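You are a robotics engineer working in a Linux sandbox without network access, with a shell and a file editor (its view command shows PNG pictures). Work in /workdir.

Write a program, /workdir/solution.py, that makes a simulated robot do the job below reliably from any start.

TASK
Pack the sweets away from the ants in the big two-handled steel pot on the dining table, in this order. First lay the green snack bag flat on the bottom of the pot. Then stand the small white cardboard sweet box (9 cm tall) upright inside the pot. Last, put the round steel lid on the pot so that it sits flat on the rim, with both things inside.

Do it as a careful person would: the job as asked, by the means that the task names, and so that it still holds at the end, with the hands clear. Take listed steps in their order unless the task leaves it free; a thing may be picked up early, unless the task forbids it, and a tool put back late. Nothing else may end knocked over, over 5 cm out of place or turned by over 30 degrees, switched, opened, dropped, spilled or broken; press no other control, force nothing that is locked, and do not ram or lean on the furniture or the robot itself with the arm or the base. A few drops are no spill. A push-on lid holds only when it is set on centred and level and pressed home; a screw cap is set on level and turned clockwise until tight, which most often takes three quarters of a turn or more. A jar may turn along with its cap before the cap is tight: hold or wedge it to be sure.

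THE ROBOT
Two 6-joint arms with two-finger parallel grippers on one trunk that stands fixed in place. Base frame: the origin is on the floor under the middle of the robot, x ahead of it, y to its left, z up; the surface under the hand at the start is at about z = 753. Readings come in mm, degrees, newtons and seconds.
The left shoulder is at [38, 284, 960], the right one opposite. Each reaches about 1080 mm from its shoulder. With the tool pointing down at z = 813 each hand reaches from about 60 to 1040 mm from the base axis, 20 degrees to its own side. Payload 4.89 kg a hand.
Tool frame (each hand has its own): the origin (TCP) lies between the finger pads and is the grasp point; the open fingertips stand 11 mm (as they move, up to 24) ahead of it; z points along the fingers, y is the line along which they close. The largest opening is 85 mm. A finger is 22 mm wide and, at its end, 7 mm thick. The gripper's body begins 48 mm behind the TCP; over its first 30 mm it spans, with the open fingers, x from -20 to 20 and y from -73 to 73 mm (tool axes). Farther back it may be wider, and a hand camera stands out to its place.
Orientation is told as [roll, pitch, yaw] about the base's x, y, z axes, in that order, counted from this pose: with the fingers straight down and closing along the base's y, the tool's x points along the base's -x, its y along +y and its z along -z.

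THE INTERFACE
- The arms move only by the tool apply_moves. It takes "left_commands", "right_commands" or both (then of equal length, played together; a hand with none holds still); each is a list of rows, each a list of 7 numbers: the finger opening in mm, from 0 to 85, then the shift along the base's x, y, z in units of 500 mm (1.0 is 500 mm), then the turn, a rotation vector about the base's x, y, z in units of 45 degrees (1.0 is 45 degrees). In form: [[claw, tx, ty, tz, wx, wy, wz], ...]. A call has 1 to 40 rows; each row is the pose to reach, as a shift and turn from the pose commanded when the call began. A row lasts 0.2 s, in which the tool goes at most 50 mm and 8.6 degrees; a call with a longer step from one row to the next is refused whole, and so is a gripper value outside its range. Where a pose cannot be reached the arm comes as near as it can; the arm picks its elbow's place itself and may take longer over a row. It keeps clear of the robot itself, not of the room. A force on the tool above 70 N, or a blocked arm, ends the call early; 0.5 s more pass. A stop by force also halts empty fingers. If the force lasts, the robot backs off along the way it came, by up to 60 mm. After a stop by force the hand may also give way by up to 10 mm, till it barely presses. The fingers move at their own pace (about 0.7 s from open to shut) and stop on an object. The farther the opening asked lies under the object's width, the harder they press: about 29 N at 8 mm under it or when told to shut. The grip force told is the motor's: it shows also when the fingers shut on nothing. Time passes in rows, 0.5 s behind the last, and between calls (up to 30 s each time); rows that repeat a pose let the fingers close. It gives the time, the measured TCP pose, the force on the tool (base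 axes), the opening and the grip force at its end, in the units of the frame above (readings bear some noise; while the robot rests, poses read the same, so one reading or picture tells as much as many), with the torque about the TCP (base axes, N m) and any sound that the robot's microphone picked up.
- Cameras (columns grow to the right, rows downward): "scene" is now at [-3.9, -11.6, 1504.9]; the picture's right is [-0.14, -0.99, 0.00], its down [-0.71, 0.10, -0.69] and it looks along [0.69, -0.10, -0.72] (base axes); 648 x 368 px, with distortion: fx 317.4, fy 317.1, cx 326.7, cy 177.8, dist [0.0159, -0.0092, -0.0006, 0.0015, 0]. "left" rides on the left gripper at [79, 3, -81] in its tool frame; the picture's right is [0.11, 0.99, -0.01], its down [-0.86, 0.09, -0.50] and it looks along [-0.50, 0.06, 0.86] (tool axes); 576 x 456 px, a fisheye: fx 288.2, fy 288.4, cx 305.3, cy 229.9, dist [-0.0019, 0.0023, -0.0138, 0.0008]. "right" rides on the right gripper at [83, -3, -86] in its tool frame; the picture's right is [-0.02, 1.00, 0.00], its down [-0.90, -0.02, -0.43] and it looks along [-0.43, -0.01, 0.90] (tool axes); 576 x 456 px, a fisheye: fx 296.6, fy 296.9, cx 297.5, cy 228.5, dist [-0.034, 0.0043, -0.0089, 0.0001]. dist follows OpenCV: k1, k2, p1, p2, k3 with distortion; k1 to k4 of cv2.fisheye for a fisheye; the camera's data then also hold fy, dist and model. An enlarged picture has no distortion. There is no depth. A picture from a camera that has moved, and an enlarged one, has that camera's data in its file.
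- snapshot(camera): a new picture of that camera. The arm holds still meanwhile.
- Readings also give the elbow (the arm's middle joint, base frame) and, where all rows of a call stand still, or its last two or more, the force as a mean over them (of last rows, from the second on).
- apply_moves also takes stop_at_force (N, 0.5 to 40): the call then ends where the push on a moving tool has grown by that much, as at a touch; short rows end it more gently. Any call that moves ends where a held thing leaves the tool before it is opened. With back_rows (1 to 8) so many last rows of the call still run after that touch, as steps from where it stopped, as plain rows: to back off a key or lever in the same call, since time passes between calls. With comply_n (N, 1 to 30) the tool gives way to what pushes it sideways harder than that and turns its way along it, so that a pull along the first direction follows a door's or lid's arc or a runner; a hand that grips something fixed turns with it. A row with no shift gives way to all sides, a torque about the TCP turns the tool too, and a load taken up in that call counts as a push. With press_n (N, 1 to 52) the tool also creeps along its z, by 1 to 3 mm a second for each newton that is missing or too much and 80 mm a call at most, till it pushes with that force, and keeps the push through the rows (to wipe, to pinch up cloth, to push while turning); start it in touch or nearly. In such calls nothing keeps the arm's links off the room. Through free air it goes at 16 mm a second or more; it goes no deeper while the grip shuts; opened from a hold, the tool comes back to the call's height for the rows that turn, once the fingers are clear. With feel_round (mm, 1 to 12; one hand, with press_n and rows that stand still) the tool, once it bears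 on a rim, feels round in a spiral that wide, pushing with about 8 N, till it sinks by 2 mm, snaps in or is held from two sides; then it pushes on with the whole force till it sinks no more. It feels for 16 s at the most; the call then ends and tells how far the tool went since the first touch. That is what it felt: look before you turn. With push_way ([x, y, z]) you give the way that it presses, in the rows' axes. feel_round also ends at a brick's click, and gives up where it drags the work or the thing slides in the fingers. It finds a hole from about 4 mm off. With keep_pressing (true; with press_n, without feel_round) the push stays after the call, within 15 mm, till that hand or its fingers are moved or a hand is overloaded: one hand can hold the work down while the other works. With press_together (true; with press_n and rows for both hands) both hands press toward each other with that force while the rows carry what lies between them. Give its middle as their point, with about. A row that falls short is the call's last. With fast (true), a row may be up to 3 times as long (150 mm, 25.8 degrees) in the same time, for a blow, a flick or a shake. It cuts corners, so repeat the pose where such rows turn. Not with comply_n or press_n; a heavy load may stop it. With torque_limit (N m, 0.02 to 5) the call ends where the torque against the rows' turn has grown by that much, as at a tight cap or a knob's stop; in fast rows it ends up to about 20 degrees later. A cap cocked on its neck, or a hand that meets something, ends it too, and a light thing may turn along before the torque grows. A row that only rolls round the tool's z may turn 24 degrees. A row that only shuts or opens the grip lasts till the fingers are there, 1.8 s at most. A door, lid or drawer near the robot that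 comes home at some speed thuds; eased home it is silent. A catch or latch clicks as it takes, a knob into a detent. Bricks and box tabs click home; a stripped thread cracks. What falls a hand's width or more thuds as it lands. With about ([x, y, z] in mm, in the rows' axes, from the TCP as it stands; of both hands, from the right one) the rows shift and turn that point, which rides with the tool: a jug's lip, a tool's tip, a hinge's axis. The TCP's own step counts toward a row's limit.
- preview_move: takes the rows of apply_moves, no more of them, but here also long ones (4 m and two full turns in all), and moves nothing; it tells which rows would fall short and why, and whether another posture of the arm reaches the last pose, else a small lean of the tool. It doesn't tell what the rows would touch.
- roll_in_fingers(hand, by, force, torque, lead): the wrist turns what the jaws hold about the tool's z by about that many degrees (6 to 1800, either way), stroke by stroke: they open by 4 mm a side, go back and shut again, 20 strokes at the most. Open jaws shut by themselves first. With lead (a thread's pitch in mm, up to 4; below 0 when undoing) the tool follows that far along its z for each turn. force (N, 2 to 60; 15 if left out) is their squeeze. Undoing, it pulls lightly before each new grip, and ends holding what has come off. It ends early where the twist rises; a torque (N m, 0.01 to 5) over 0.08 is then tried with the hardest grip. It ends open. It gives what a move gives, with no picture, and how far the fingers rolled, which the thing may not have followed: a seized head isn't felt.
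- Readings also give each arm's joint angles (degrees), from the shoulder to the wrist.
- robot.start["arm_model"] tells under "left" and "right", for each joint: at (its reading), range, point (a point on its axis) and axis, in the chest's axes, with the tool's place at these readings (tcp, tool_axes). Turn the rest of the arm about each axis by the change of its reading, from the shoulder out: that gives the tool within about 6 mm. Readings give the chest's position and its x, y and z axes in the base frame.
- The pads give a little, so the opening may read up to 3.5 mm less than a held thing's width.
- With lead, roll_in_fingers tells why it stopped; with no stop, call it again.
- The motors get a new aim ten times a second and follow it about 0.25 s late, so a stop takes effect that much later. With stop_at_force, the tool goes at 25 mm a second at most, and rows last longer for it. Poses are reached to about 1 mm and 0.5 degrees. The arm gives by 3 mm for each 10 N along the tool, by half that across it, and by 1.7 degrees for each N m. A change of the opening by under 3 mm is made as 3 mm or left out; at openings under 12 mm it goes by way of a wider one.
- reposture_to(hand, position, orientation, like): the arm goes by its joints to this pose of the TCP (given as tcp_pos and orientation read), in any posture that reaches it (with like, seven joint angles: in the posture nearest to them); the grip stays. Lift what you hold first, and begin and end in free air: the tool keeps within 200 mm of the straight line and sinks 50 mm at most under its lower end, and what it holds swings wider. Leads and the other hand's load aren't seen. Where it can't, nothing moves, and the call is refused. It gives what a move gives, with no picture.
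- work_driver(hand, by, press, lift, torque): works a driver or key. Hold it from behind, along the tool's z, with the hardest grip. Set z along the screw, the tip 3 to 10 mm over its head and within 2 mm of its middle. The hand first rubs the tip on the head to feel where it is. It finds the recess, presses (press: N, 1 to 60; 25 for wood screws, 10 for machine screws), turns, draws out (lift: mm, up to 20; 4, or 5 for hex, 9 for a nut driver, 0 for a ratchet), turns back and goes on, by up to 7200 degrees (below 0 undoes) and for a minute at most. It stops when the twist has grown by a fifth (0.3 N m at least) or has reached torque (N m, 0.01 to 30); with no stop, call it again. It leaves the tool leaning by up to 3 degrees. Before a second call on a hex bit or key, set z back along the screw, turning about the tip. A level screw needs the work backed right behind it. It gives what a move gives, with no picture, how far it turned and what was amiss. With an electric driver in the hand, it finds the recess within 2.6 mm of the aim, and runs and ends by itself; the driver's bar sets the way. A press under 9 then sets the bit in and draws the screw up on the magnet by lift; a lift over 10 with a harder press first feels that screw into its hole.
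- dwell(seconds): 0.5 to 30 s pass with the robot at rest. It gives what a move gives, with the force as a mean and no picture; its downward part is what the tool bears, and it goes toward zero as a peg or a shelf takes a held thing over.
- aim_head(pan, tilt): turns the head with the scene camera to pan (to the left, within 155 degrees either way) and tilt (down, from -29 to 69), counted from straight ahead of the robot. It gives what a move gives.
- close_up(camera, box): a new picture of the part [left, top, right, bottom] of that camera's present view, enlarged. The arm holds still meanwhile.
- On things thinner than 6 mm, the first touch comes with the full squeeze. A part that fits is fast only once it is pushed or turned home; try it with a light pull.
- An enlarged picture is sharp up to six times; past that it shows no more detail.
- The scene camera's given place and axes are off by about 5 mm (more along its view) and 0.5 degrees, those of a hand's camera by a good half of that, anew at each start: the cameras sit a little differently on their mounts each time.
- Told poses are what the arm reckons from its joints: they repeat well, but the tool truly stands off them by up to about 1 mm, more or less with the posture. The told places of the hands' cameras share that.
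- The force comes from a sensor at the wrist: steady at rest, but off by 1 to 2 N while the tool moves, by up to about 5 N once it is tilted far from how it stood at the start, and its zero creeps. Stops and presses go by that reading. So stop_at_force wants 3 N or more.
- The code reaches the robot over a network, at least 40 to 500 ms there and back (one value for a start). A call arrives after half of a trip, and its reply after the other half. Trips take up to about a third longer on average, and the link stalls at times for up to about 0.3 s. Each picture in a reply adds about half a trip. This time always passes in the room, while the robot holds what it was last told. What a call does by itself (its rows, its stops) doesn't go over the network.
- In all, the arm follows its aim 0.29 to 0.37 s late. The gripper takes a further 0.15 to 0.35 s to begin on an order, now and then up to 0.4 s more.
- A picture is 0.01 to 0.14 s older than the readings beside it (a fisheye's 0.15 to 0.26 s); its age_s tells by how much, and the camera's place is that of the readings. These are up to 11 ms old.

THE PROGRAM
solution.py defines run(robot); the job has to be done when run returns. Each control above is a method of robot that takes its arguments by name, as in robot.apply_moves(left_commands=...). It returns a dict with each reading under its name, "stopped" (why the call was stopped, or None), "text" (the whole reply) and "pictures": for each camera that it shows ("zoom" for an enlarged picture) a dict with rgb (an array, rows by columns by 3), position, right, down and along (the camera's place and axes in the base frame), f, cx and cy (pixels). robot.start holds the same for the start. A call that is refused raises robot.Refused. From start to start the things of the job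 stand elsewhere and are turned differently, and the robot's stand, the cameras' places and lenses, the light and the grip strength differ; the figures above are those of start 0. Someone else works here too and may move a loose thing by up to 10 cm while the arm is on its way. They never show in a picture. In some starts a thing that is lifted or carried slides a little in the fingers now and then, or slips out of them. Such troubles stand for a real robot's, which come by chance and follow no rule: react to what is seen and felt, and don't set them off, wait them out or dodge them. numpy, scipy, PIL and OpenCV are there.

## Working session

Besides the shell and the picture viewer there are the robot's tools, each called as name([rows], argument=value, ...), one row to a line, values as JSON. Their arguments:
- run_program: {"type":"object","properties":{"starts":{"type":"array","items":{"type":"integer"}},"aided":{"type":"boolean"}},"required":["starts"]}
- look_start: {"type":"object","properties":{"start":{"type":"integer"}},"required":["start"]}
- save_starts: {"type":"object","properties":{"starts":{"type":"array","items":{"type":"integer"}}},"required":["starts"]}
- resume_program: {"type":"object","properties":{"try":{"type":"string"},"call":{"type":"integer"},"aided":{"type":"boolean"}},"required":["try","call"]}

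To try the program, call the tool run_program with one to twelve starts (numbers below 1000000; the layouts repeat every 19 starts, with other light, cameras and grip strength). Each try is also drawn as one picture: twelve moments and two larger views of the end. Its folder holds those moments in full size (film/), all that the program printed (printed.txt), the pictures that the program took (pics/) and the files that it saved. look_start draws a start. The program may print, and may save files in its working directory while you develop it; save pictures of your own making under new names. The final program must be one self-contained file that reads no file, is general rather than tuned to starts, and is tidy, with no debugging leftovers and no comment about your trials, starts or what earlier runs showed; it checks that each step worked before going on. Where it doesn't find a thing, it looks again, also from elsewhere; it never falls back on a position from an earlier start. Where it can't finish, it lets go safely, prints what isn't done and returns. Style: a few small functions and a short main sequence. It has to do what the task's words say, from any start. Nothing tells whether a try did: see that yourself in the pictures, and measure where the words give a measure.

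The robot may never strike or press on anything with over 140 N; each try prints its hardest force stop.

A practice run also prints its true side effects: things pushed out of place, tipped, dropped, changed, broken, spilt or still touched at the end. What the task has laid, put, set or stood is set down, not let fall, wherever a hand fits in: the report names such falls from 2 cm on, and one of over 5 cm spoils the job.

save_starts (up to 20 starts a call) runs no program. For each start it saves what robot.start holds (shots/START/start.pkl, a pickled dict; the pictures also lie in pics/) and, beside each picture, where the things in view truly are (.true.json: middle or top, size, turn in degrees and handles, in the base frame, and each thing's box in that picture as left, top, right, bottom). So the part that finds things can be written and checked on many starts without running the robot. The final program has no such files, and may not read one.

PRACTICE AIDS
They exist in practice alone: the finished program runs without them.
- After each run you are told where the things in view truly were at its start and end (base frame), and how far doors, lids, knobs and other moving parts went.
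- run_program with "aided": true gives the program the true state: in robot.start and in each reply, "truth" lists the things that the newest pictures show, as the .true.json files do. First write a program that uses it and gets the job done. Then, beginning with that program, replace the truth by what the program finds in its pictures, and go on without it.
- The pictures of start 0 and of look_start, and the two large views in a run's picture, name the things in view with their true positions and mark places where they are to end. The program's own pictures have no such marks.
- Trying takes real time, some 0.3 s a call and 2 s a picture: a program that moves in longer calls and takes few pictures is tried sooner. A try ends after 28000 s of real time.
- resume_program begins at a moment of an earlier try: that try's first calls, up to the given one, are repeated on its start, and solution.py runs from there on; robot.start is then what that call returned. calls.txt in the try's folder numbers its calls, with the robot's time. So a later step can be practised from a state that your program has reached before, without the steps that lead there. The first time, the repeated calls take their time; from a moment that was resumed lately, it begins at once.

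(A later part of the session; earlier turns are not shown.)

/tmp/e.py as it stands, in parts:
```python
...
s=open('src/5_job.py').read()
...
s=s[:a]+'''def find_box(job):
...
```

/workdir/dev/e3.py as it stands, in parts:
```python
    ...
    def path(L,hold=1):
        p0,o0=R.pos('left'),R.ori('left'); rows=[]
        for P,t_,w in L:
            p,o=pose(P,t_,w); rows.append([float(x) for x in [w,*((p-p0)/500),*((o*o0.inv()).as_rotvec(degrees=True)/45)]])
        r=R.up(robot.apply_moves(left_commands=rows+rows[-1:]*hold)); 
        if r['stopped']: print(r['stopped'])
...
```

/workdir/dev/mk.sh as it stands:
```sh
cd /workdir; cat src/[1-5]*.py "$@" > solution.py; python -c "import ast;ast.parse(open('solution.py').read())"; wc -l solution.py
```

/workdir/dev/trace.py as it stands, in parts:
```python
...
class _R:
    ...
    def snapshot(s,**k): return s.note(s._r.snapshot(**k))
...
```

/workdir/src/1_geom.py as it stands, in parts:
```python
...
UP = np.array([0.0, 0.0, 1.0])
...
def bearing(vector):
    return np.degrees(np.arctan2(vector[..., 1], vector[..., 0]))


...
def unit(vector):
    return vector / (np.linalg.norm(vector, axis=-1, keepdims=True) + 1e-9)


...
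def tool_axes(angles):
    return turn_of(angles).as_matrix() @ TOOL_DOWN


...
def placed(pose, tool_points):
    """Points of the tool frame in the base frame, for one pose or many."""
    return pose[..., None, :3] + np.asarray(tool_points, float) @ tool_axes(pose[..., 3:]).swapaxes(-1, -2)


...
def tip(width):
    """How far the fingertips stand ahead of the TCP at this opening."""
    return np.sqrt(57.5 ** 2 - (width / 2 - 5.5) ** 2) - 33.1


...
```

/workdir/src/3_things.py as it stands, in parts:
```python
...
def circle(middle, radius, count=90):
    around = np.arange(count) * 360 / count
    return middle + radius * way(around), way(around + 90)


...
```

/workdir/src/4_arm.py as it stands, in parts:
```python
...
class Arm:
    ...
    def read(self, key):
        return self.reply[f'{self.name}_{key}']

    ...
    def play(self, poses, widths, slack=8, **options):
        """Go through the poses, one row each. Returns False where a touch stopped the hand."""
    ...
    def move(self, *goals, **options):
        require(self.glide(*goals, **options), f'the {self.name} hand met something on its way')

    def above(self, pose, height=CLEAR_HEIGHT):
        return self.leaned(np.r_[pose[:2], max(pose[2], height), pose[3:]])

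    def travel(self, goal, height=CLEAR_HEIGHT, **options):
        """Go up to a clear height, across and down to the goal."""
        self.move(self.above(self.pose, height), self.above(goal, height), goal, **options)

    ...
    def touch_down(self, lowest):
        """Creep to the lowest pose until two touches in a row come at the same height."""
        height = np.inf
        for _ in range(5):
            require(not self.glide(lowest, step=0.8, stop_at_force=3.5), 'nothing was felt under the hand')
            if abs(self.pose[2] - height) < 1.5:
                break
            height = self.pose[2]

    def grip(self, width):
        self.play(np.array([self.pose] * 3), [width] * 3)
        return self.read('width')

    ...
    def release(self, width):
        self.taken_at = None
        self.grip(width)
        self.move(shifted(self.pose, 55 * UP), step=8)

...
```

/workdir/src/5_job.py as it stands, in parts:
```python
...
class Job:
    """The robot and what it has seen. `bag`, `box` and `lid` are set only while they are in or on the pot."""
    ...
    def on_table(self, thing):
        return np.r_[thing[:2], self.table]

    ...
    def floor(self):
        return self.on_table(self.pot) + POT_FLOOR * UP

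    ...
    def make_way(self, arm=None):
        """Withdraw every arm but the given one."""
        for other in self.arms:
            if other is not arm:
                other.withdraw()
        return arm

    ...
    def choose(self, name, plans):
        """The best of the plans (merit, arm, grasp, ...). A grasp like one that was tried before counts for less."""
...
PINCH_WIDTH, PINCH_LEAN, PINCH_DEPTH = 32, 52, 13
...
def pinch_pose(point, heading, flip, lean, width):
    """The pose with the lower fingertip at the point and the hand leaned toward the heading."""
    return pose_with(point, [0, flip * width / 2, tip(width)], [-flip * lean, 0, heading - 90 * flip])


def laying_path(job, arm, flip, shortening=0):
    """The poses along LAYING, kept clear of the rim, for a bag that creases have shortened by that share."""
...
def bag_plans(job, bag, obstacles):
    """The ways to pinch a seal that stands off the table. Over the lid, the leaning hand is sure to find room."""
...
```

resume_program(try="041_start98", call=51, aided=true)

```text
start 98: the program ran to its end; ended at 148 s after 23 calls; force stops 0; side effects: snack bag is still touched; picture: runs/046_start98/film.png
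truly, at the start (base frame, mm): coconut candy bag middle [479.0, -9.0, 770.0]; sweet box middle [458.0, -116.0, 799.0], turned 163.0 degrees; pot lid middle [507.0, 264.0, 778.0], turned 95.0 degrees; stock pot middle [781.0, 158.0, 831.0], turned 99.0 degrees; vitamin tub middle [638.0, -179.0, 928.0], turned 145.0 degrees; milk powder tin middle [642.0, -182.0, 833.0], turned 144.0 degrees; tea glass middle [739.0, -69.0, 811.0], turned 82.0 degrees; tea box middle [471.0, -284.0, 796.0], turned 112.0 degrees; small glass middle [477.0, -353.0, 799.0], turned 83.0 degrees
truly, at the end (base frame, mm): coconut candy bag middle [825.0, 178.0, 984.0]; stock pot top [793.0, 162.0, 761.0], turned 99.0 degrees; sweet box middle [458.0, -116.0, 799.0], turned 163.0 degrees; pot lid middle [507.0, 264.0, 778.0], turned 95.0 degrees; stock pot middle [793.0, 162.0, 831.0], turned 99.0 degrees; tea glass middle [739.0, -69.0, 811.0], turned 82.0 degrees; rice tub middle [1157.0, 216.0, 809.0], turned 105.0 degrees; small glass middle [477.0, -353.0, 799.0], turned 83.0 degrees; vitamin tub middle [638.0, -179.0, 928.0], turned 145.0 degrees; tea box middle [471.0, -284.0, 796.0], turned 112.0 degrees
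0 [ 756.  154. 1077.  -36.    0.  101.] [746.0, 160.0, 1013.0] 1071.0 [[696, 117, 956], [766, 100, 1071], [792, 200, 1071], [727, 222, 955]]
(10, 200, 0) [771. 156. 985.  -0.   0. 102.] [731.0, 153.0, 934.0] 985.0 [[660, 107, 920], [780, 104, 985], [800, 195, 954], [689, 203, 878]]
(10, 160, 0) [771. 156. 945.  -0.   0. 102.] [725.0, 155.0, 913.0] 947.0 [[655, 111, 925], [786, 107, 947], [797, 192, 903], [681, 203, 874]]
(35, 140, 0) [747. 152. 925.   0.   0. 101.] [713.0, 156.0, 906.0] 944.0 [[649, 122, 935], [764, 116, 934], [775, 164, 884], [683, 206, 876]]
(15, 126, 0) [766. 155. 911.  -0.  -0. 102.] [728.0, 160.0, 893.0] 933.0 [[663, 126, 925], [779, 115, 918], [793, 174, 866], [696, 214, 866]]
(-12, 113, 0) [793. 160. 898.   0.   0. 102.] [754.0, 164.0, 873.0] 909.0 [[686, 127, 893], [812, 128, 909], [822, 180, 858], [726, 216, 840]]
(-32, 96, 0) [812. 164. 881.   0.   0. 102.] [774.0, 168.0, 856.0] 892.0 [[705, 132, 876], [831, 132, 892], [842, 183, 841], [745, 221, 823]]
(-44, 72, 0) [825. 167. 857.  -0.   0. 101.] [787.0, 171.0, 832.0] 869.0 [[718, 136, 852], [834, 127, 866], [855, 185, 818], [759, 224, 799]]
(-50, 45, 0) [835. 169. 830.  -0.   0. 102.] [796.0, 174.0, 806.0] 840.0 [[727, 140, 826], [853, 134, 840], [864, 187, 789], [769, 228, 774]]
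open [834. 169. 830.   0.   0. 102.] [797.0, 182.0, 789.0] 822.0 [[730, 145, 763], [839, 118, 822], [869, 217, 808], [774, 245, 775]]
up [835. 169. 885.   0.   0. 102.] [823.0, 179.0, 817.0] 883.0 [[769, 146, 770], [816, 126, 871], [875, 211, 871], [833, 234, 778]]
up2 [ 834.  169. 1052.    0.    0.  102.] [825.0, 178.0, 984.0] 1049.0 [[774, 145, 935], [815, 125, 1026], [875, 212, 1040], [836, 234, 946]]
```

View /workdir/runs/046_start98/s.png

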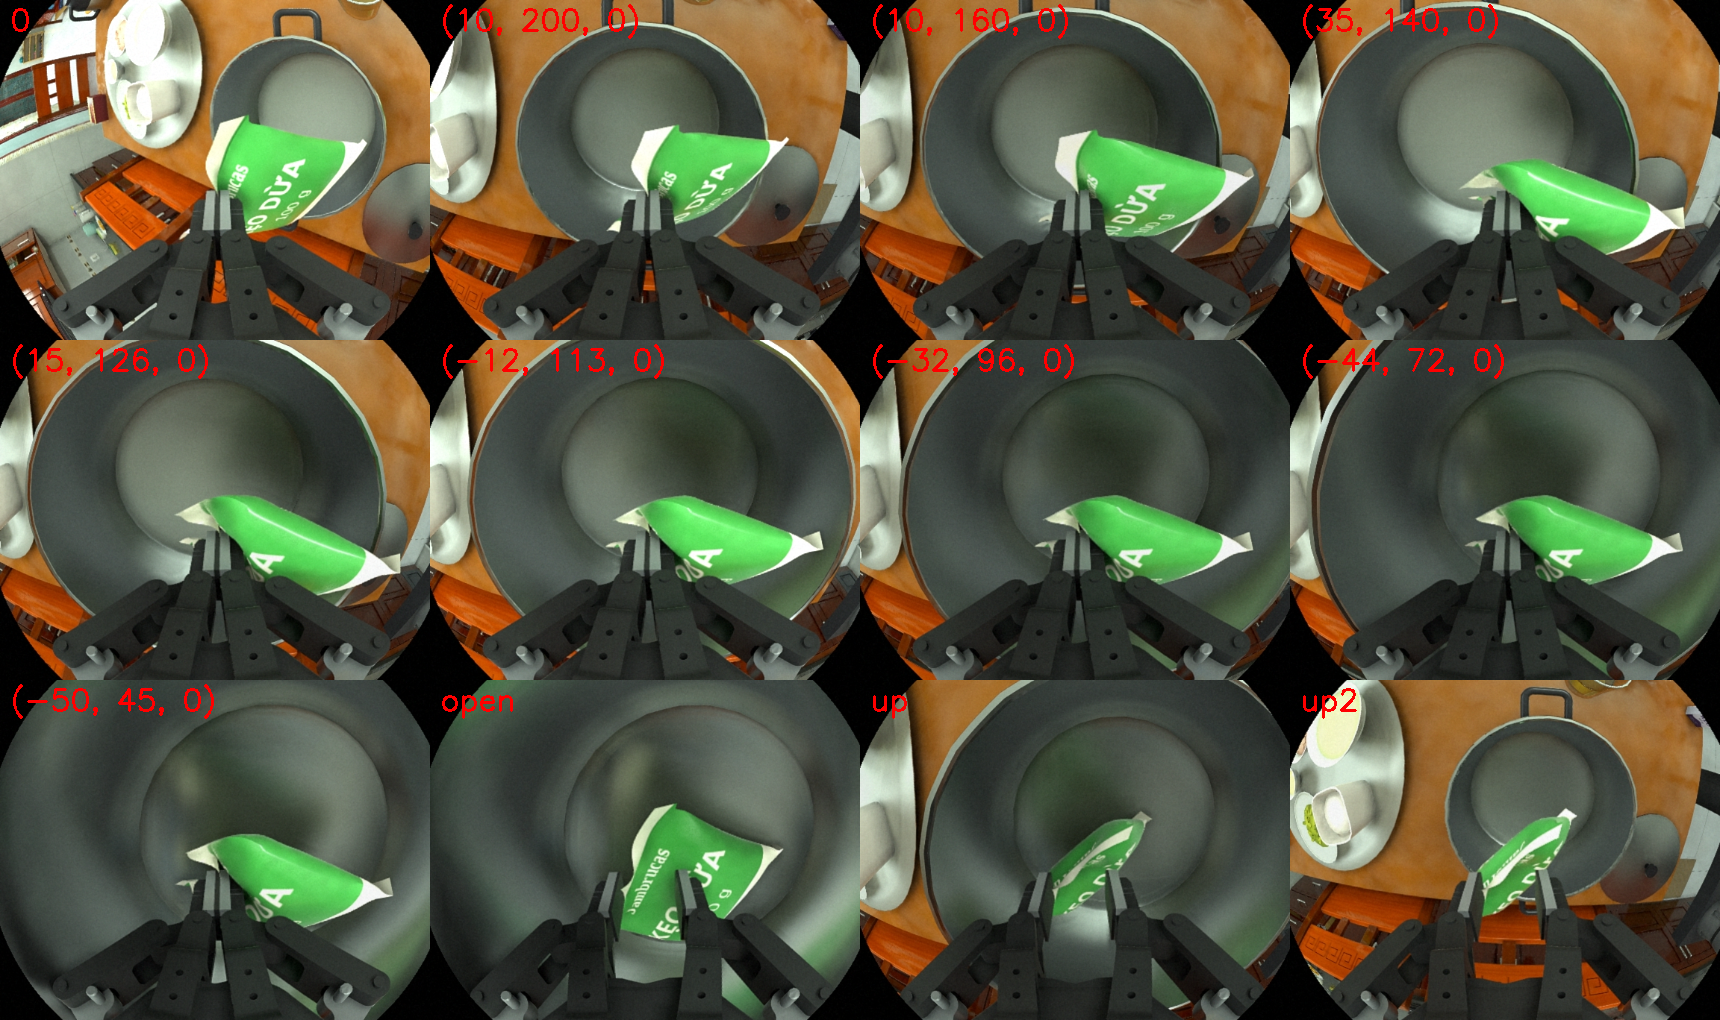

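```bash
cd /workdir && cat > dev/hang.py <<'EOF'
import json,numpy as np,sys,os
exec(''.join(open(f'/workdir/src/{f}').read() for f in sorted(os.listdir('/workdir/src')) if f.endswith('.py')))
R=[]
for d in sys.argv[1:]:
    if not os.path.exists(d+'/log2.json'): continue
    L=json.load(open(d+'/log2.json')); txt=open(d+'/out.txt').read()
    if 'poses' not in L: continue
    P=L['poses']; k=[i for i,p in enumerate(P) if p[3]==0]
    if not k: continue
    over=np.array(P[k[0]+2][2][-1]); slid=np.array(P[k[0]-1][2][-1]); flip=-np.sign(slid[3])
    before=None
    for i,v in enumerate(L['views']):
        b=(v.get('truth') or {}).get('coconut candy bag')
        if not b: continue
        if b['centre'][2]>930 and v['pose'] is None:
            if txt.count('plan bag')>1: break
            c=(np.array(b['centre'])-over[:3])@tool_axes(over[3:])-[0,0,tip(0)]
            low=placed(slid,[[0,flip*16,tip(32)]])[0]; out=-unit(tool_axes(slid[3:])[:,2]*[1,1,0])
            cs=np.array(before['corners']); o=np.argsort(cs@out)
            after=[w['truth']['coconut candy bag'] for w in L['views'][i+2:i+5] if 'coconut candy bag' in w['truth']]
            fl=v['truth']['stock pot']['centre'][2]-70
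            R.append((np.linalg.norm(c),'%s dist %.0f bend %.0f side %.0f | under %.1f sealz %.0f len %.0f | top %s'%(d.split('/')[-1],np.linalg.norm(c),np.degrees(np.arctan2(flip*c[1],c[2])),c[0],(cs[o[2:]].mean(0)-low)@out,cs[o[2:],2].mean()-fl+5,(cs[o[2:]].mean(0)-cs[o[:2]].mean(0))@out,after and after[-1]['top_z']-fl))); break
        before=b
for r in sorted(R): print(r[1])
EOF
python dev/hang.py runs/027_* runs/029_* runs/030_* runs/040_* runs/041_*
```

```text
030_start74 dist 50 bend 14 side -13 | under 12.5 sealz 17 len 136 | top 34.0
040_start84 dist 50 bend 14 side -0 | under 12.8 sealz 16 len 136 | top 39.0
041_start98 dist 52 bend 49 side -8 | under 12.5 sealz 17 len 136 | top 375.0
030_start82 dist 52 bend 27 side 7 | under 13.4 sealz 17 len 136 | top 35.0
041_start107 dist 53 bend 12 side 10 | under 11.9 sealz 16 len 136 | top 27.0
040_start85 dist 53 bend 21 side 5 | under 11.8 sealz 16 len 136 | top 37.0
040_start83 dist 53 bend 30 side 6 | under 12.0 sealz 16 len 136 | top 29.0
041_start116 dist 54 bend 48 side 6 | under 12.1 sealz 17 len 136 | top 57.0
030_start70 dist 54 bend 3 side 21 | under 11.7 sealz 16 len 136 | top 45.0
040_start90 dist 54 bend 15 side -4 | under 12.5 sealz 16 len 135 | top 37.0
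030_start69 dist 54 bend 23 side 5 | under 11.5 sealz 16 len 136 | top 27.0
041_start105 dist 54 bend 24 side 2 | under 12.2 sealz 16 len 136 | top 28.0
030_start73 dist 54 bend 13 side -3 | under 12.7 sealz 16 len 136 | top 38.0
041_start111 dist 55 bend 23 side 13 | under 11.5 sealz 16 len 136 | top 32.0
041_start112 dist 55 bend 14 side -1 | under 13.8 sealz 17 len 136 | top 30.0
030_start78 dist 55 bend 25 side 11 | under 13.5 sealz 17 len 136 | top 28.0
041_start131 dist 55 bend 34 side 4 | under 11.8 sealz 17 len 136 | top 37.0
040_start98 dist 55 bend 18 side -0 | under 12.0 sealz 17 len 136 | top 34.0
040_start76 dist 55 bend 25 side 7 | under 12.1 sealz 16 len 136 | top 28.0
041_start139 dist 55 bend 18 side 2 | under 12.9 sealz 17 len 136 | top 30.0
041_start113 dist 55 bend 24 side -2 | under 11.9 sealz 16 len 136 | top 38.0
040_start80 dist 55 bend 21 side 1 | under 11.9 sealz 16 len 136 | top 34.0
041_start108 dist 55 bend 30 side -1 | under 12.1 sealz 16 len 136 | top 39.0
041_start120 dist 55 bend 13 side 4 | under 12.3 sealz 17 len 136 | top 33.0
040_start97 dist 56 bend 25 side 9 | under 12.7 sealz 17 len 136 | top 28.0
030_start75 dist 56 bend 31 side 6 | under 12.9 sealz 16 len 136 | top 39.0
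041_start101 dist 56 bend 22 side -2 | under 12.6 sealz 17 len 136 | top 32.0
030_start79 dist 56 bend 29 side 3 | under 12.6 sealz 16 len 136 | top 32.0
040_start91 dist 56 bend 13 side -3 | under 12.2 sealz 16 len 136 | top 28.0
030_start64 dist 57 bend 24 side -15 | under 12.4 sealz 16 len 136 | top 30.0
030_start67 dist 57 bend 20 side -4 | under 12.0 sealz 16 len 135 | top 44.0
040_start77 dist 57 bend 22 side -4 | under 11.8 sealz 16 len 136 | top 36.0
040_start81 dist 58 bend 30 side 4 | under 12.3 sealz 16 len 136 | top 32.0
040_start87 dist 59 bend 18 side -7 | under 12.1 sealz 16 len 136 | top 27.0
```

```bash
cd /workdir && cat > dev/x_pinch.py <<'EOF'

def run(robot):
    job=Job(robot); T={}; ims=[]
    def note(r): T.update({x['name']:x for x in r.get('truth') or [] if 'centre' in x}); return T['coconut candy bag']
    job.make_way(); b=note(robot.snapshot(camera='scene'))
    W,DEPTH=MODES[int(abs(robot.start['pictures']['left']['cx'])*1000)%len(MODES)]
    c=np.array(T['stock pot']['centre']); job.table=c[2]-75; job.pot=np.r_[c[:2],c[2]+75,117.5]; job.lid_place=job.on_table(np.array(T['pot lid']['centre']))
    cs=np.array(b['corners']); e=max((cs[1]-cs[0],cs[2]-cs[1]),key=np.linalg.norm)
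    bag=np.r_[cs.mean(0)[:2],job.table+16.5,bearing(e),np.zeros(12)]
    obst=np.vstack([circle(job.pot[:3],115,150)[0],circle(np.array(T['sweet box']['centre'])+45*UP,28,20)[0]])
    arm,_,seal,outward,flip=job.choose('bag',bag_plans(job,bag,obst))
    over,lowered,*laying=laying_path(job,arm,flip)
    def pose(distance, height, width=PINCH_WIDTH, lean=PINCH_LEAN): return pinch_pose(seal + distance * outward + height * UP, bearing(outward), flip, lean, width)
    def shot(t):
        r=robot.snapshot(camera=arm.name); im=cv2.resize(r['pictures'][arm.name]['rgb'][60:400,110:490,::-1],(285,255)); b=note(r)
        cv2.putText(im,t,(10,30),0,.7,(0,0,255),2); ims.append(im)
        c=(np.array(b['centre'])-arm.pose[:3])@tool_axes(arm.pose[3:])-[0,0,tip(0)]
        return 'd%.0f b%.0f s%.0f'%(np.linalg.norm(c),np.degrees(np.arctan2(flip*c[1],c[2])),c[0])
    arm.travel(pose(10,14),width=PINCH_WIDTH)
    arm.touch_down(pose(10, -6))
    height = arm.pose[2] - pose(10, 0)[2] + 2
    arm.move(pose(10, height)); arm.move(pose(-DEPTH, height), step=4)
    widths = [26, 26, 20, 20, 14, 14, 8, 8, W, W, W, W]
    arm.play(np.array([pose(-DEPTH, height + 9 * (1 - width / PINCH_WIDTH), width) for width in widths]), widths)
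    o=['W',W,'D',DEPTH,arm.read('width'),arm.read('finger_force')]
    try:
        arm.move(pose(-20, 70, 0), pose(-45, 130, 0, 36), step=18)
        arm.travel(over, over[2], step=30); o.append(shot('W%s D%s'%(W,DEPTH)))
        arm.move(lowered, step=25); o.append(shot('low'))
        arm.move(*laying, step=12)
        arm.release(PINCH_WIDTH)
    except Trouble as t: o.append(t)
    arm.move(arm.above(arm.pose),width=85); shot('end'); b=T['coconut candy bag']
    print(*o,'top',b['top_z']-job.floor[2],'mid',b['centre'][2]-job.floor[2])
    cv2.imwrite('s.png',np.hstack(ims[::2]))
EOF
echo "MODES=[(0.6,13),(1.2,13),(2,13)]" > dev/x_m.py; sh dev/mk.sh dev/x_m.py dev/x_pinch.py
```

```text
1012 solution.py
```

run_program(starts=[98,116,51,113,67,70], aided=true)

```text
start 98: the program ran to its end; ended at 44 s after 19 calls; force stops 0; side effects: none; picture: runs/047_start98/film.png
truly, at the start (base frame, mm): coconut candy bag middle [479.0, -9.0, 770.0]; sweet box middle [458.0, -116.0, 799.0], turned 163.0 degrees; pot lid middle [507.0, 264.0, 778.0], turned 95.0 degrees; stock pot middle [781.0, 158.0, 831.0], turned 99.0 degrees; vitamin tub middle [638.0, -179.0, 928.0], turned 145.0 degrees; milk powder tin middle [642.0, -182.0, 833.0], turned 144.0 degrees; tea glass middle [739.0, -69.0, 811.0], turned 82.0 degrees; tea box middle [471.0, -284.0, 796.0], turned 112.0 degrees; small glass middle [477.0, -353.0, 799.0], turned 83.0 degrees
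truly, at the end (base frame, mm): coconut candy bag middle [788.0, 155.0, 776.0]; stock pot top [781.0, 158.0, 761.0], turned 99.0 degrees; sweet box middle [458.0, -116.0, 799.0], turned 163.0 degrees; pot lid middle [507.0, 264.0, 778.0], turned 95.0 degrees; stock pot middle [781.0, 158.0, 831.0], turned 99.0 degrees; tea glass middle [739.0, -69.0, 811.0], turned 82.0 degrees; vitamin tub middle [638.0, -179.0, 928.0], turned 145.0 degrees; milk powder tin middle [642.0, -182.0, 833.0], turned 144.0 degrees; small glass middle [477.0, -353.0, 799.0], turned 83.0 degrees; tea box middle [471.0, -284.0, 796.0], turned 112.0 degrees
W 0.6 D 13 0.0 42.7 d56 b14 s-4 d56 b13 s-5 top 38.0 mid 15.0

start 116: the program ran to its end; ended at 44 s after 19 calls; force stops 0; side effects: none; picture: runs/047_start116/film.png
truly, at the start (base frame, mm): coconut candy bag middle [518.0, -111.0, 760.0]; sweet box middle [598.0, -200.0, 791.0], turned 27.0 degrees; pot lid middle [542.0, 142.0, 768.0], turned 111.0 degrees; stock pot middle [826.0, 51.0, 821.0], turned 108.0 degrees; vitamin tub middle [741.0, -358.0, 922.0], turned 49.0 degrees; tea glass middle [726.0, -195.0, 801.0], turned 108.0 degrees; tea box middle [497.0, -385.0, 789.0], turned 78.0 degrees; milk powder tin middle [738.0, -362.0, 824.0], turned 48.0 degrees; small glass middle [502.0, -455.0, 789.0], turned 81.0 degrees
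truly, at the end (base frame, mm): coconut candy bag middle [841.0, 29.0, 765.0]; stock pot top [826.0, 51.0, 751.0], turned 108.0 degrees; sweet box middle [598.0, -200.0, 791.0], turned 27.0 degrees; pot lid middle [542.0, 142.0, 768.0], turned 111.0 degrees; stock pot middle [826.0, 51.0, 821.0], turned 108.0 degrees; tea glass middle [726.0, -195.0, 801.0], turned 108.0 degrees; small glass middle [502.0, -455.0, 789.0], turned 81.0 degrees; tea box middle [497.0, -385.0, 789.0], turned 78.0 degrees; vitamin tub middle [741.0, -358.0, 922.0], turned 49.0 degrees
W 1.2 D 13 0.0 41.7 d55 b12 s3 d47 b-8 s18 top 30.0 mid 14.0

start 51: the program ran to its end; ended at 47 s after 19 calls; force stops 0; side effects: none; picture: runs/047_start51/film.png
truly, at the start (base frame, mm): coconut candy bag middle [497.0, -225.0, 755.0]; sweet box middle [453.0, -391.0, 785.0], turned 154.0 degrees; pot lid middle [557.0, 28.0, 762.0], turned 105.0 degrees; stock pot middle [809.0, -72.0, 816.0], turned 84.0 degrees; vitamin tub middle [684.0, -399.0, 919.0], turned 99.0 degrees; milk powder tin middle [685.0, -404.0, 820.0], turned 99.0 degrees; tea box middle [463.0, -503.0, 783.0], turned 94.0 degrees; tea glass middle [777.0, -321.0, 796.0], turned 85.0 degrees; small glass middle [490.0, -570.0, 783.0], turned 80.0 degrees
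truly, at the end (base frame, mm): coconut candy bag middle [824.0, -63.0, 760.0]; stock pot top [809.0, -72.0, 746.0], turned 84.0 degrees; sweet box middle [453.0, -391.0, 785.0], turned 154.0 degrees; pot lid middle [557.0, 28.0, 762.0], turned 105.0 degrees; stock pot middle [809.0, -72.0, 816.0], turned 84.0 degrees; vitamin tub middle [684.0, -399.0, 919.0], turned 99.0 degrees; tea glass middle [777.0, -321.0, 796.0], turned 85.0 degrees; milk powder tin middle [685.0, -404.0, 820.0], turned 99.0 degrees
W 1.2 D 13 0.4 18.0 d55 b12 s-23 d54 b15 s-23 top 28.0 mid 14.0

start 113: the program ran to its end; ended at 47 s after 19 calls; force stops 0; side effects: none; picture: runs/047_start113/film.png
truly, at the start (base frame, mm): coconut candy bag middle [616.0, 7.0, 769.0]; sweet box middle [672.0, -122.0, 797.0], turned 56.0 degrees; pot lid middle [648.0, 254.0, 776.0], turned 85.0 degrees; stock pot middle [910.0, 166.0, 830.0], turned 101.0 degrees; vitamin tub middle [806.0, -220.0, 938.0], turned 137.0 degrees; tea box middle [608.0, -261.0, 795.0], turned 158.0 degrees; small glass middle [613.0, -338.0, 798.0], turned 83.0 degrees; milk powder tin middle [810.0, -223.0, 836.0], turned 137.0 degrees
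truly, at the end (base frame, mm): coconut candy bag middle [926.0, 173.0, 775.0]; stock pot top [910.0, 166.0, 760.0], turned 101.0 degrees; sweet box middle [672.0, -122.0, 797.0], turned 56.0 degrees; pot lid middle [648.0, 254.0, 776.0], turned 85.0 degrees; stock pot middle [910.0, 166.0, 830.0], turned 101.0 degrees; tea glass middle [873.0, -55.0, 810.0], turned 105.0 degrees; vitamin tub middle [806.0, -220.0, 938.0], turned 137.0 degrees; milk powder tin middle [810.0, -223.0, 836.0], turned 137.0 degrees
W 1.2 D 13 0.4 18.5 d53 b27 s-10 d55 b26 s-12 top 31.0 mid 15.0

start 67: the program ran to its end; ended at 46 s after 19 calls; force stops 0; side effects: none; picture: runs/047_start67/film.png
truly, at the start (base frame, mm): coconut candy bag middle [573.0, -169.0, 755.0]; sweet box middle [685.0, -242.0, 783.0], turned -155.0 degrees; pot lid middle [605.0, 99.0, 763.0], turned 107.0 degrees; stock pot middle [875.0, 8.0, 816.0], turned 103.0 degrees; vitamin tub middle [817.0, -376.0, 916.0], turned 137.0 degrees; tea box middle [569.0, -447.0, 781.0], turned 106.0 degrees; tea glass middle [796.0, -231.0, 796.0], turned 138.0 degrees; milk powder tin middle [820.0, -379.0, 819.0], turned 137.0 degrees
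truly, at the end (base frame, mm): coconut candy bag middle [894.0, 6.0, 760.0]; stock pot top [875.0, 8.0, 746.0], turned 103.0 degrees; sweet box middle [685.0, -242.0, 783.0], turned -155.0 degrees; pot lid middle [605.0, 99.0, 763.0], turned 107.0 degrees; stock pot middle [875.0, 8.0, 816.0], turned 103.0 degrees; tea glass middle [796.0, -231.0, 796.0], turned 138.0 degrees; vitamin tub middle [817.0, -376.0, 916.0], turned 137.0 degrees; tea box middle [569.0, -447.0, 781.0], turned 106.0 degrees; small glass middle [595.0, -513.0, 784.0], turned 94.0 degrees
W 1.2 D 13 0.0 37.9 d56 b23 s1 d56 b23 s1 top 28.0 mid 14.0

start 70: the program ran to its end; ended at 44 s after 19 calls; force stops 0; side effects: none; picture: runs/047_start70/film.png
truly, at the start (base frame, mm): coconut candy bag middle [497.0, -225.0, 755.0]; sweet box middle [453.0, -391.0, 785.0], turned 154.0 degrees; pot lid middle [557.0, 28.0, 762.0], turned 105.0 degrees; stock pot middle [809.0, -72.0, 816.0], turned 84.0 degrees; vitamin tub middle [684.0, -400.0, 919.0], turned 99.0 degrees; milk powder tin middle [685.0, -404.0, 820.0], turned 99.0 degrees; tea box middle [463.0, -503.0, 783.0], turned 94.0 degrees; tea glass middle [777.0, -322.0, 796.0], turned 85.0 degrees; small glass middle [490.0, -570.0, 783.0], turned 80.0 degrees
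truly, at the end (base frame, mm): coconut candy bag middle [821.0, -81.0, 761.0]; stock pot top [809.0, -72.0, 746.0], turned 84.0 degrees; sweet box middle [453.0, -391.0, 785.0], turned 154.0 degrees; pot lid middle [557.0, 28.0, 762.0], turned 105.0 degrees; stock pot middle [809.0, -72.0, 816.0], turned 84.0 degrees; vitamin tub middle [684.0, -400.0, 919.0], turned 99.0 degrees; tea glass middle [777.0, -322.0, 796.0], turned 85.0 degrees; milk powder tin middle [685.0, -404.0, 820.0], turned 99.0 degrees
W 1.2 D 13 0.4 19.9 d54 b26 s4 d54 b25 s5 top 33.0 mid 15.0
```

```bash
cd /workdir && cat > dev/sheet.py <<'EOF'
import cv2,numpy as np,sys
ims=[cv2.putText(cv2.imread(d+'/s.png'),d.split('start')[-1],(300,245),0,.7,(0,0,255),2) for d in sys.argv[1:]]
while len(ims)%3: ims.append(ims[0]*0)
cv2.imwrite('/workdir/dev/v.png',np.vstack([np.hstack(ims[i:i+3]) for i in range(0,len(ims),3)]))
EOF
python dev/sheet.py runs/047_*
```

```text
(no output)
```

View /workdir/dev/v.png

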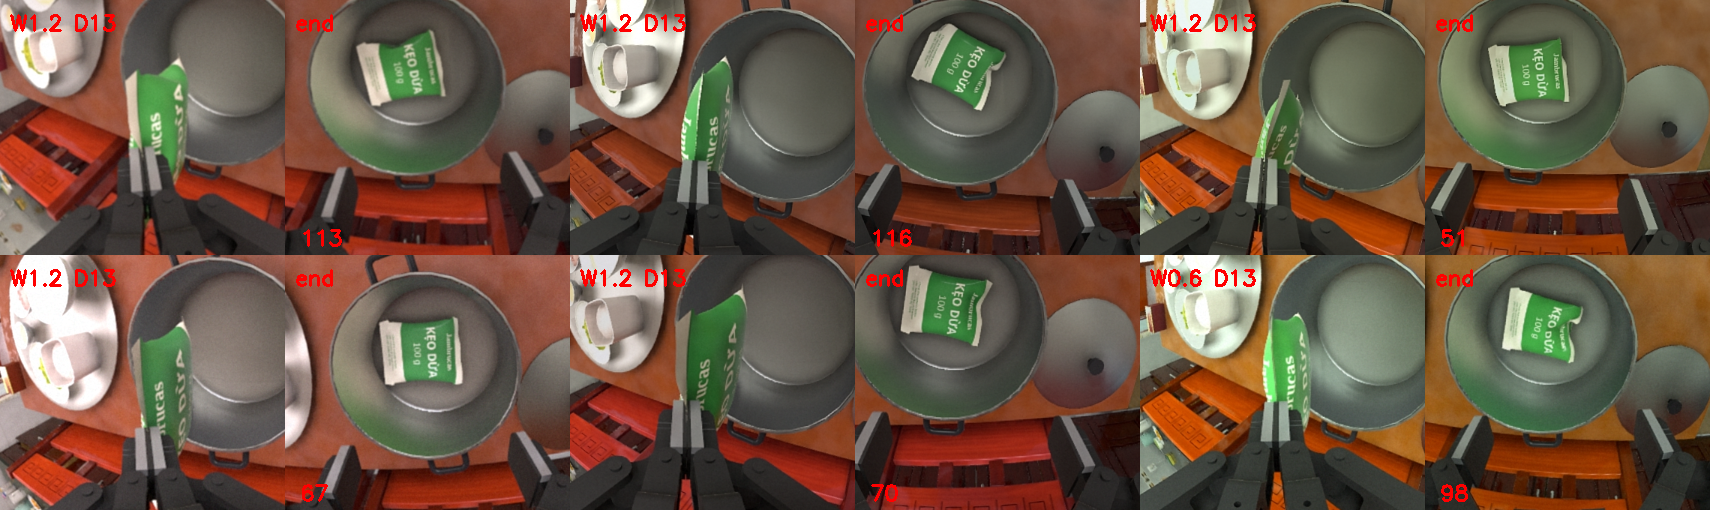

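```bash
cd /workdir && python - <<'EOF'
import json,glob
s=open('dev/x_pinch.py').read()
s=s.replace("MODES[int(abs(robot.start['pictures']['left']['cx'])*1000)%len(MODES)]","MODES[min(MODES,key=lambda k:abs(k-robot.start['pictures']['left']['cx']))]")
s=s.replace("o.append(shot('low'))","o+=[shot('low'),arm.read('width'),arm.read('finger_force')]")
open('dev/x_pinch.py','w').write(s)
EOF
cat dev/x_keys.py | cut -c1-300; ls runs/047_start98/pics | head -5
cat > dev/modes.py <<'EOF'
import json,glob,sys
M={}
for a in sys.argv[1:]:
    s,m=a.split(':'); f=sorted(glob.glob(f'/workdir/runs/*_start{s}/pics/*_left.json'))[0]
    M[json.load(open(f))['cx']]=eval(m)
assert len(M)==len(sys.argv)-1
open('/workdir/dev/x_m.py','w').write('MODES=%r\n'%M)
EOF
python dev/modes.py 98:1.9,13 116:2.6,13 67:3.3,13 51:1.9,13 113:2.6,13 70:3.3,13; cat dev/x_m.py; sh dev/mk.sh dev/x_m.py dev/x_pinch.py
```

```text
KEYS={0: [852.0, -3.0], 1: [827.0, 100.0], 2: [826.0, 51.0], 3: [781.0, 158.0], 4: [871.0, 129.0], 5: [889.0, -115.0], 6: [901.0, 41.0], 7: [806.0, -58.0], 8: [864.0, -37.0], 9: [898.0, 76.0], 10: [875.0, 8.0], 11: [813.0, -151.0], 12: [800.0, 57.0], 13: [809.0, -72.0], 14: [815.0, 142.0], 15: [850.
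def which(robot):
    p=[t['centre'][:2] for t in robot.start['truth'] if t['name']=='stock pot' and 'centre' in t][0]
    return min(KEYS,key=lambda k:np.linalg.norm(np.array(KEYS[k])-p))
000_left.json
000_left.png
000_right.json
000_right.png
000_scene.json
MODES={294.0: (1.9, 13), 288.4: (2.6, 13), 294.1: (3.3, 13), 283.6: (1.9, 13), 283.9: (2.6, 13), 274.0: (3.3, 13)}
1012 solution.py
```

run_program(starts=[98,116,51,113,67,70], aided=true)

```text
start 98: the program ran to its end; ended at 45 s after 19 calls; force stops 0; side effects: none; picture: runs/048_start98/film.png
truly, at the start (base frame, mm): coconut candy bag middle [479.0, -9.0, 770.0]; sweet box middle [458.0, -116.0, 799.0], turned 163.0 degrees; pot lid middle [507.0, 264.0, 778.0], turned 95.0 degrees; stock pot middle [781.0, 158.0, 831.0], turned 99.0 degrees; vitamin tub middle [638.0, -179.0, 928.0], turned 145.0 degrees; milk powder tin middle [642.0, -182.0, 833.0], turned 144.0 degrees; tea glass middle [739.0, -69.0, 811.0], turned 82.0 degrees; tea box middle [471.0, -284.0, 796.0], turned 112.0 degrees; small glass middle [477.0, -353.0, 799.0], turned 83.0 degrees
truly, at the end (base frame, mm): coconut candy bag middle [789.0, 175.0, 777.0]; stock pot top [781.0, 158.0, 761.0], turned 99.0 degrees; sweet box middle [458.0, -116.0, 799.0], turned 163.0 degrees; pot lid middle [507.0, 264.0, 778.0], turned 95.0 degrees; stock pot middle [781.0, 158.0, 831.0], turned 99.0 degrees; tea glass middle [739.0, -69.0, 811.0], turned 82.0 degrees; vitamin tub middle [638.0, -179.0, 928.0], turned 145.0 degrees; milk powder tin middle [642.0, -182.0, 833.0], turned 144.0 degrees; small glass middle [477.0, -353.0, 799.0], turned 83.0 degrees; tea box middle [471.0, -284.0, 796.0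], turned 112.0 degrees
W 1.9 D 13 0.8 5.3 d54 b20 s-0 d54 b13 s-5 1.2 7.2 top 33.0 mid 16.0

start 116: the program ran to its end; ended at 43 s after 19 calls; force stops 0; side effects: none; picture: runs/048_start116/film.png
truly, at the start (base frame, mm): coconut candy bag middle [518.0, -111.0, 760.0]; sweet box middle [598.0, -200.0, 791.0], turned 27.0 degrees; pot lid middle [542.0, 142.0, 768.0], turned 111.0 degrees; stock pot middle [826.0, 51.0, 821.0], turned 108.0 degrees; vitamin tub middle [741.0, -358.0, 922.0], turned 49.0 degrees; tea glass middle [726.0, -195.0, 801.0], turned 108.0 degrees; tea box middle [497.0, -385.0, 789.0], turned 78.0 degrees; milk powder tin middle [738.0, -362.0, 824.0], turned 48.0 degrees; small glass middle [502.0, -455.0, 789.0], turned 81.0 degrees
truly, at the end (base frame, mm): coconut candy bag middle [518.0, -119.0, 760.0]; stock pot top [826.0, 51.0, 751.0], turned 108.0 degrees; sweet box middle [598.0, -200.0, 791.0], turned 27.0 degrees; pot lid middle [542.0, 142.0, 768.0], turned 111.0 degrees; stock pot middle [826.0, 51.0, 821.0], turned 108.0 degrees; tea glass middle [726.0, -195.0, 801.0], turned 108.0 degrees; small glass middle [502.0, -455.0, 789.0], turned 81.0 degrees; tea box middle [497.0, -385.0, 789.0], turned 78.0 degrees; vitamin tub middle [741.0, -358.0, 922.0], turned 49.0 degrees
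W 2.6 D 13 2.9 0.1 d446 b83 s151 d385 b99 s149 2.9 0.1 top 23.0 mid 9.0

start 51: the program ran to its end; ended at 47 s after 19 calls; force stops 0; side effects: none; picture: runs/048_start51/film.png
truly, at the start (base frame, mm): coconut candy bag middle [497.0, -225.0, 755.0]; sweet box middle [453.0, -391.0, 785.0], turned 154.0 degrees; pot lid middle [557.0, 28.0, 762.0], turned 105.0 degrees; stock pot middle [809.0, -72.0, 816.0], turned 84.0 degrees; vitamin tub middle [684.0, -399.0, 919.0], turned 99.0 degrees; milk powder tin middle [685.0, -404.0, 820.0], turned 99.0 degrees; tea box middle [463.0, -503.0, 783.0], turned 94.0 degrees; tea glass middle [777.0, -321.0, 796.0], turned 85.0 degrees; small glass middle [490.0, -570.0, 783.0], turned 80.0 degrees
truly, at the end (base frame, mm): coconut candy bag middle [831.0, -73.0, 760.0]; stock pot top [809.0, -72.0, 746.0], turned 84.0 degrees; sweet box middle [453.0, -391.0, 785.0], turned 154.0 degrees; pot lid middle [557.0, 28.0, 762.0], turned 105.0 degrees; stock pot middle [809.0, -72.0, 816.0], turned 84.0 degrees; vitamin tub middle [684.0, -399.0, 919.0], turned 99.0 degrees; tea glass middle [777.0, -321.0, 796.0], turned 85.0 degrees; milk powder tin middle [685.0, -404.0, 820.0], turned 99.0 degrees
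W 1.9 D 13 1.6 0.4 d57 b24 s1 d57 b22 s2 1.2 1.0 top 28.0 mid 14.0

start 113: the program ran to its end; ended at 47 s after 19 calls; force stops 0; side effects: none; picture: runs/048_start113/film.png
truly, at the start (base frame, mm): coconut candy bag middle [616.0, 7.0, 769.0]; sweet box middle [672.0, -122.0, 797.0], turned 56.0 degrees; pot lid middle [648.0, 254.0, 776.0], turned 85.0 degrees; stock pot middle [910.0, 166.0, 830.0], turned 101.0 degrees; vitamin tub middle [806.0, -220.0, 938.0], turned 137.0 degrees; tea box middle [608.0, -261.0, 795.0], turned 158.0 degrees; small glass middle [613.0, -338.0, 798.0], turned 83.0 degrees; milk powder tin middle [810.0, -223.0, 836.0], turned 137.0 degrees
truly, at the end (base frame, mm): coconut candy bag middle [617.0, -3.0, 769.0]; stock pot top [910.0, 166.0, 760.0], turned 101.0 degrees; sweet box middle [672.0, -122.0, 797.0], turned 56.0 degrees; pot lid middle [648.0, 254.0, 776.0], turned 85.0 degrees; stock pot middle [910.0, 166.0, 830.0], turned 101.0 degrees; tea glass middle [873.0, -55.0, 810.0], turned 105.0 degrees; vitamin tub middle [806.0, -220.0, 938.0], turned 137.0 degrees; milk powder tin middle [810.0, -223.0, 836.0], turned 137.0 degrees
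W 2.6 D 13 2.9 0.0 d436 b83 s112 d372 b99 s114 2.9 0.1 top 23.0 mid 9.0

start 67: the program ran to its end; ended at 46 s after 19 calls; force stops 0; side effects: none; picture: runs/048_start67/film.png
truly, at the start (base frame, mm): coconut candy bag middle [573.0, -169.0, 755.0]; sweet box middle [685.0, -242.0, 783.0], turned -155.0 degrees; pot lid middle [605.0, 99.0, 763.0], turned 107.0 degrees; stock pot middle [875.0, 8.0, 816.0], turned 103.0 degrees; vitamin tub middle [817.0, -376.0, 916.0], turned 137.0 degrees; tea box middle [569.0, -447.0, 781.0], turned 106.0 degrees; tea glass middle [796.0, -231.0, 796.0], turned 138.0 degrees; milk powder tin middle [820.0, -379.0, 819.0], turned 137.0 degrees
truly, at the end (base frame, mm): coconut candy bag middle [574.0, -177.0, 755.0]; stock pot top [875.0, 8.0, 746.0], turned 103.0 degrees; sweet box middle [685.0, -242.0, 783.0], turned -155.0 degrees; pot lid middle [605.0, 99.0, 763.0], turned 107.0 degrees; stock pot middle [875.0, 8.0, 816.0], turned 103.0 degrees; tea glass middle [796.0, -231.0, 796.0], turned 138.0 degrees; vitamin tub middle [817.0, -376.0, 916.0], turned 137.0 degrees; tea box middle [569.0, -447.0, 781.0], turned 106.0 degrees; small glass middle [595.0, -513.0, 784.0], turned 94.0 degrees
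W 3.3 D 13 4.4 0.2 d448 b82 s180 d387 b98 s183 4.0 0.0 top 23.0 mid 9.0

start 70: the program ran to its end; ended at 26 s after 12 calls; force stops 0; side effects: none; picture: runs/048_start70/film.png
truly, at the start (base frame, mm): coconut candy bag middle [497.0, -225.0, 755.0]; sweet box middle [453.0, -391.0, 785.0], turned 154.0 degrees; pot lid middle [557.0, 28.0, 762.0], turned 105.0 degrees; stock pot middle [809.0, -72.0, 816.0], turned 84.0 degrees; vitamin tub middle [684.0, -400.0, 919.0], turned 99.0 degrees; milk powder tin middle [685.0, -404.0, 820.0], turned 99.0 degrees; tea box middle [463.0, -503.0, 783.0], turned 94.0 degrees; tea glass middle [777.0, -322.0, 796.0], turned 85.0 degrees; small glass middle [490.0, -570.0, 783.0], turned 80.0 degrees
truly, at the end (base frame, mm): coconut candy bag middle [497.0, -233.0, 755.0]; sweet box middle [453.0, -391.0, 785.0], turned 154.0 degrees; pot lid middle [557.0, 28.0, 762.0], turned 105.0 degrees; stock pot middle [809.0, -72.0, 816.0], turned 84.0 degrees; vitamin tub middle [684.0, -400.0, 919.0], turned 99.0 degrees; milk powder tin middle [685.0, -404.0, 820.0], turned 99.0 degrees; tea glass middle [777.0, -322.0, 796.0], turned 85.0 degrees; tea box middle [463.0, -503.0, 783.0], turned 94.0 degrees
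W 3.3 D 13 2.3 0.1 the load slipped out of the fingers top 23.0 mid 9.0
```

```bash
cd /workdir && python - <<'EOF'
s=open('dev/x_pinch.py').read()
s=s.replace("    try:\n        arm.move(pose(-20","""    for _ in range(5):
        force=arm.read('finger_force')
        if 3<force<22: break
        arm.grip(max(arm.width+(0.4 if force>3 else -0.4),0)); o.append((round(float(arm.width),1),arm.read('width'),arm.read('finger_force')))
    try:
        arm.move(pose(-20""")
open('dev/x_pinch.py','w').write(s)
EOF
echo "MODES={0:(1.9,13)}" > dev/x_m.py; sh dev/mk.sh dev/x_m.py dev/x_pinch.py
```

```text
1016 solution.py
```

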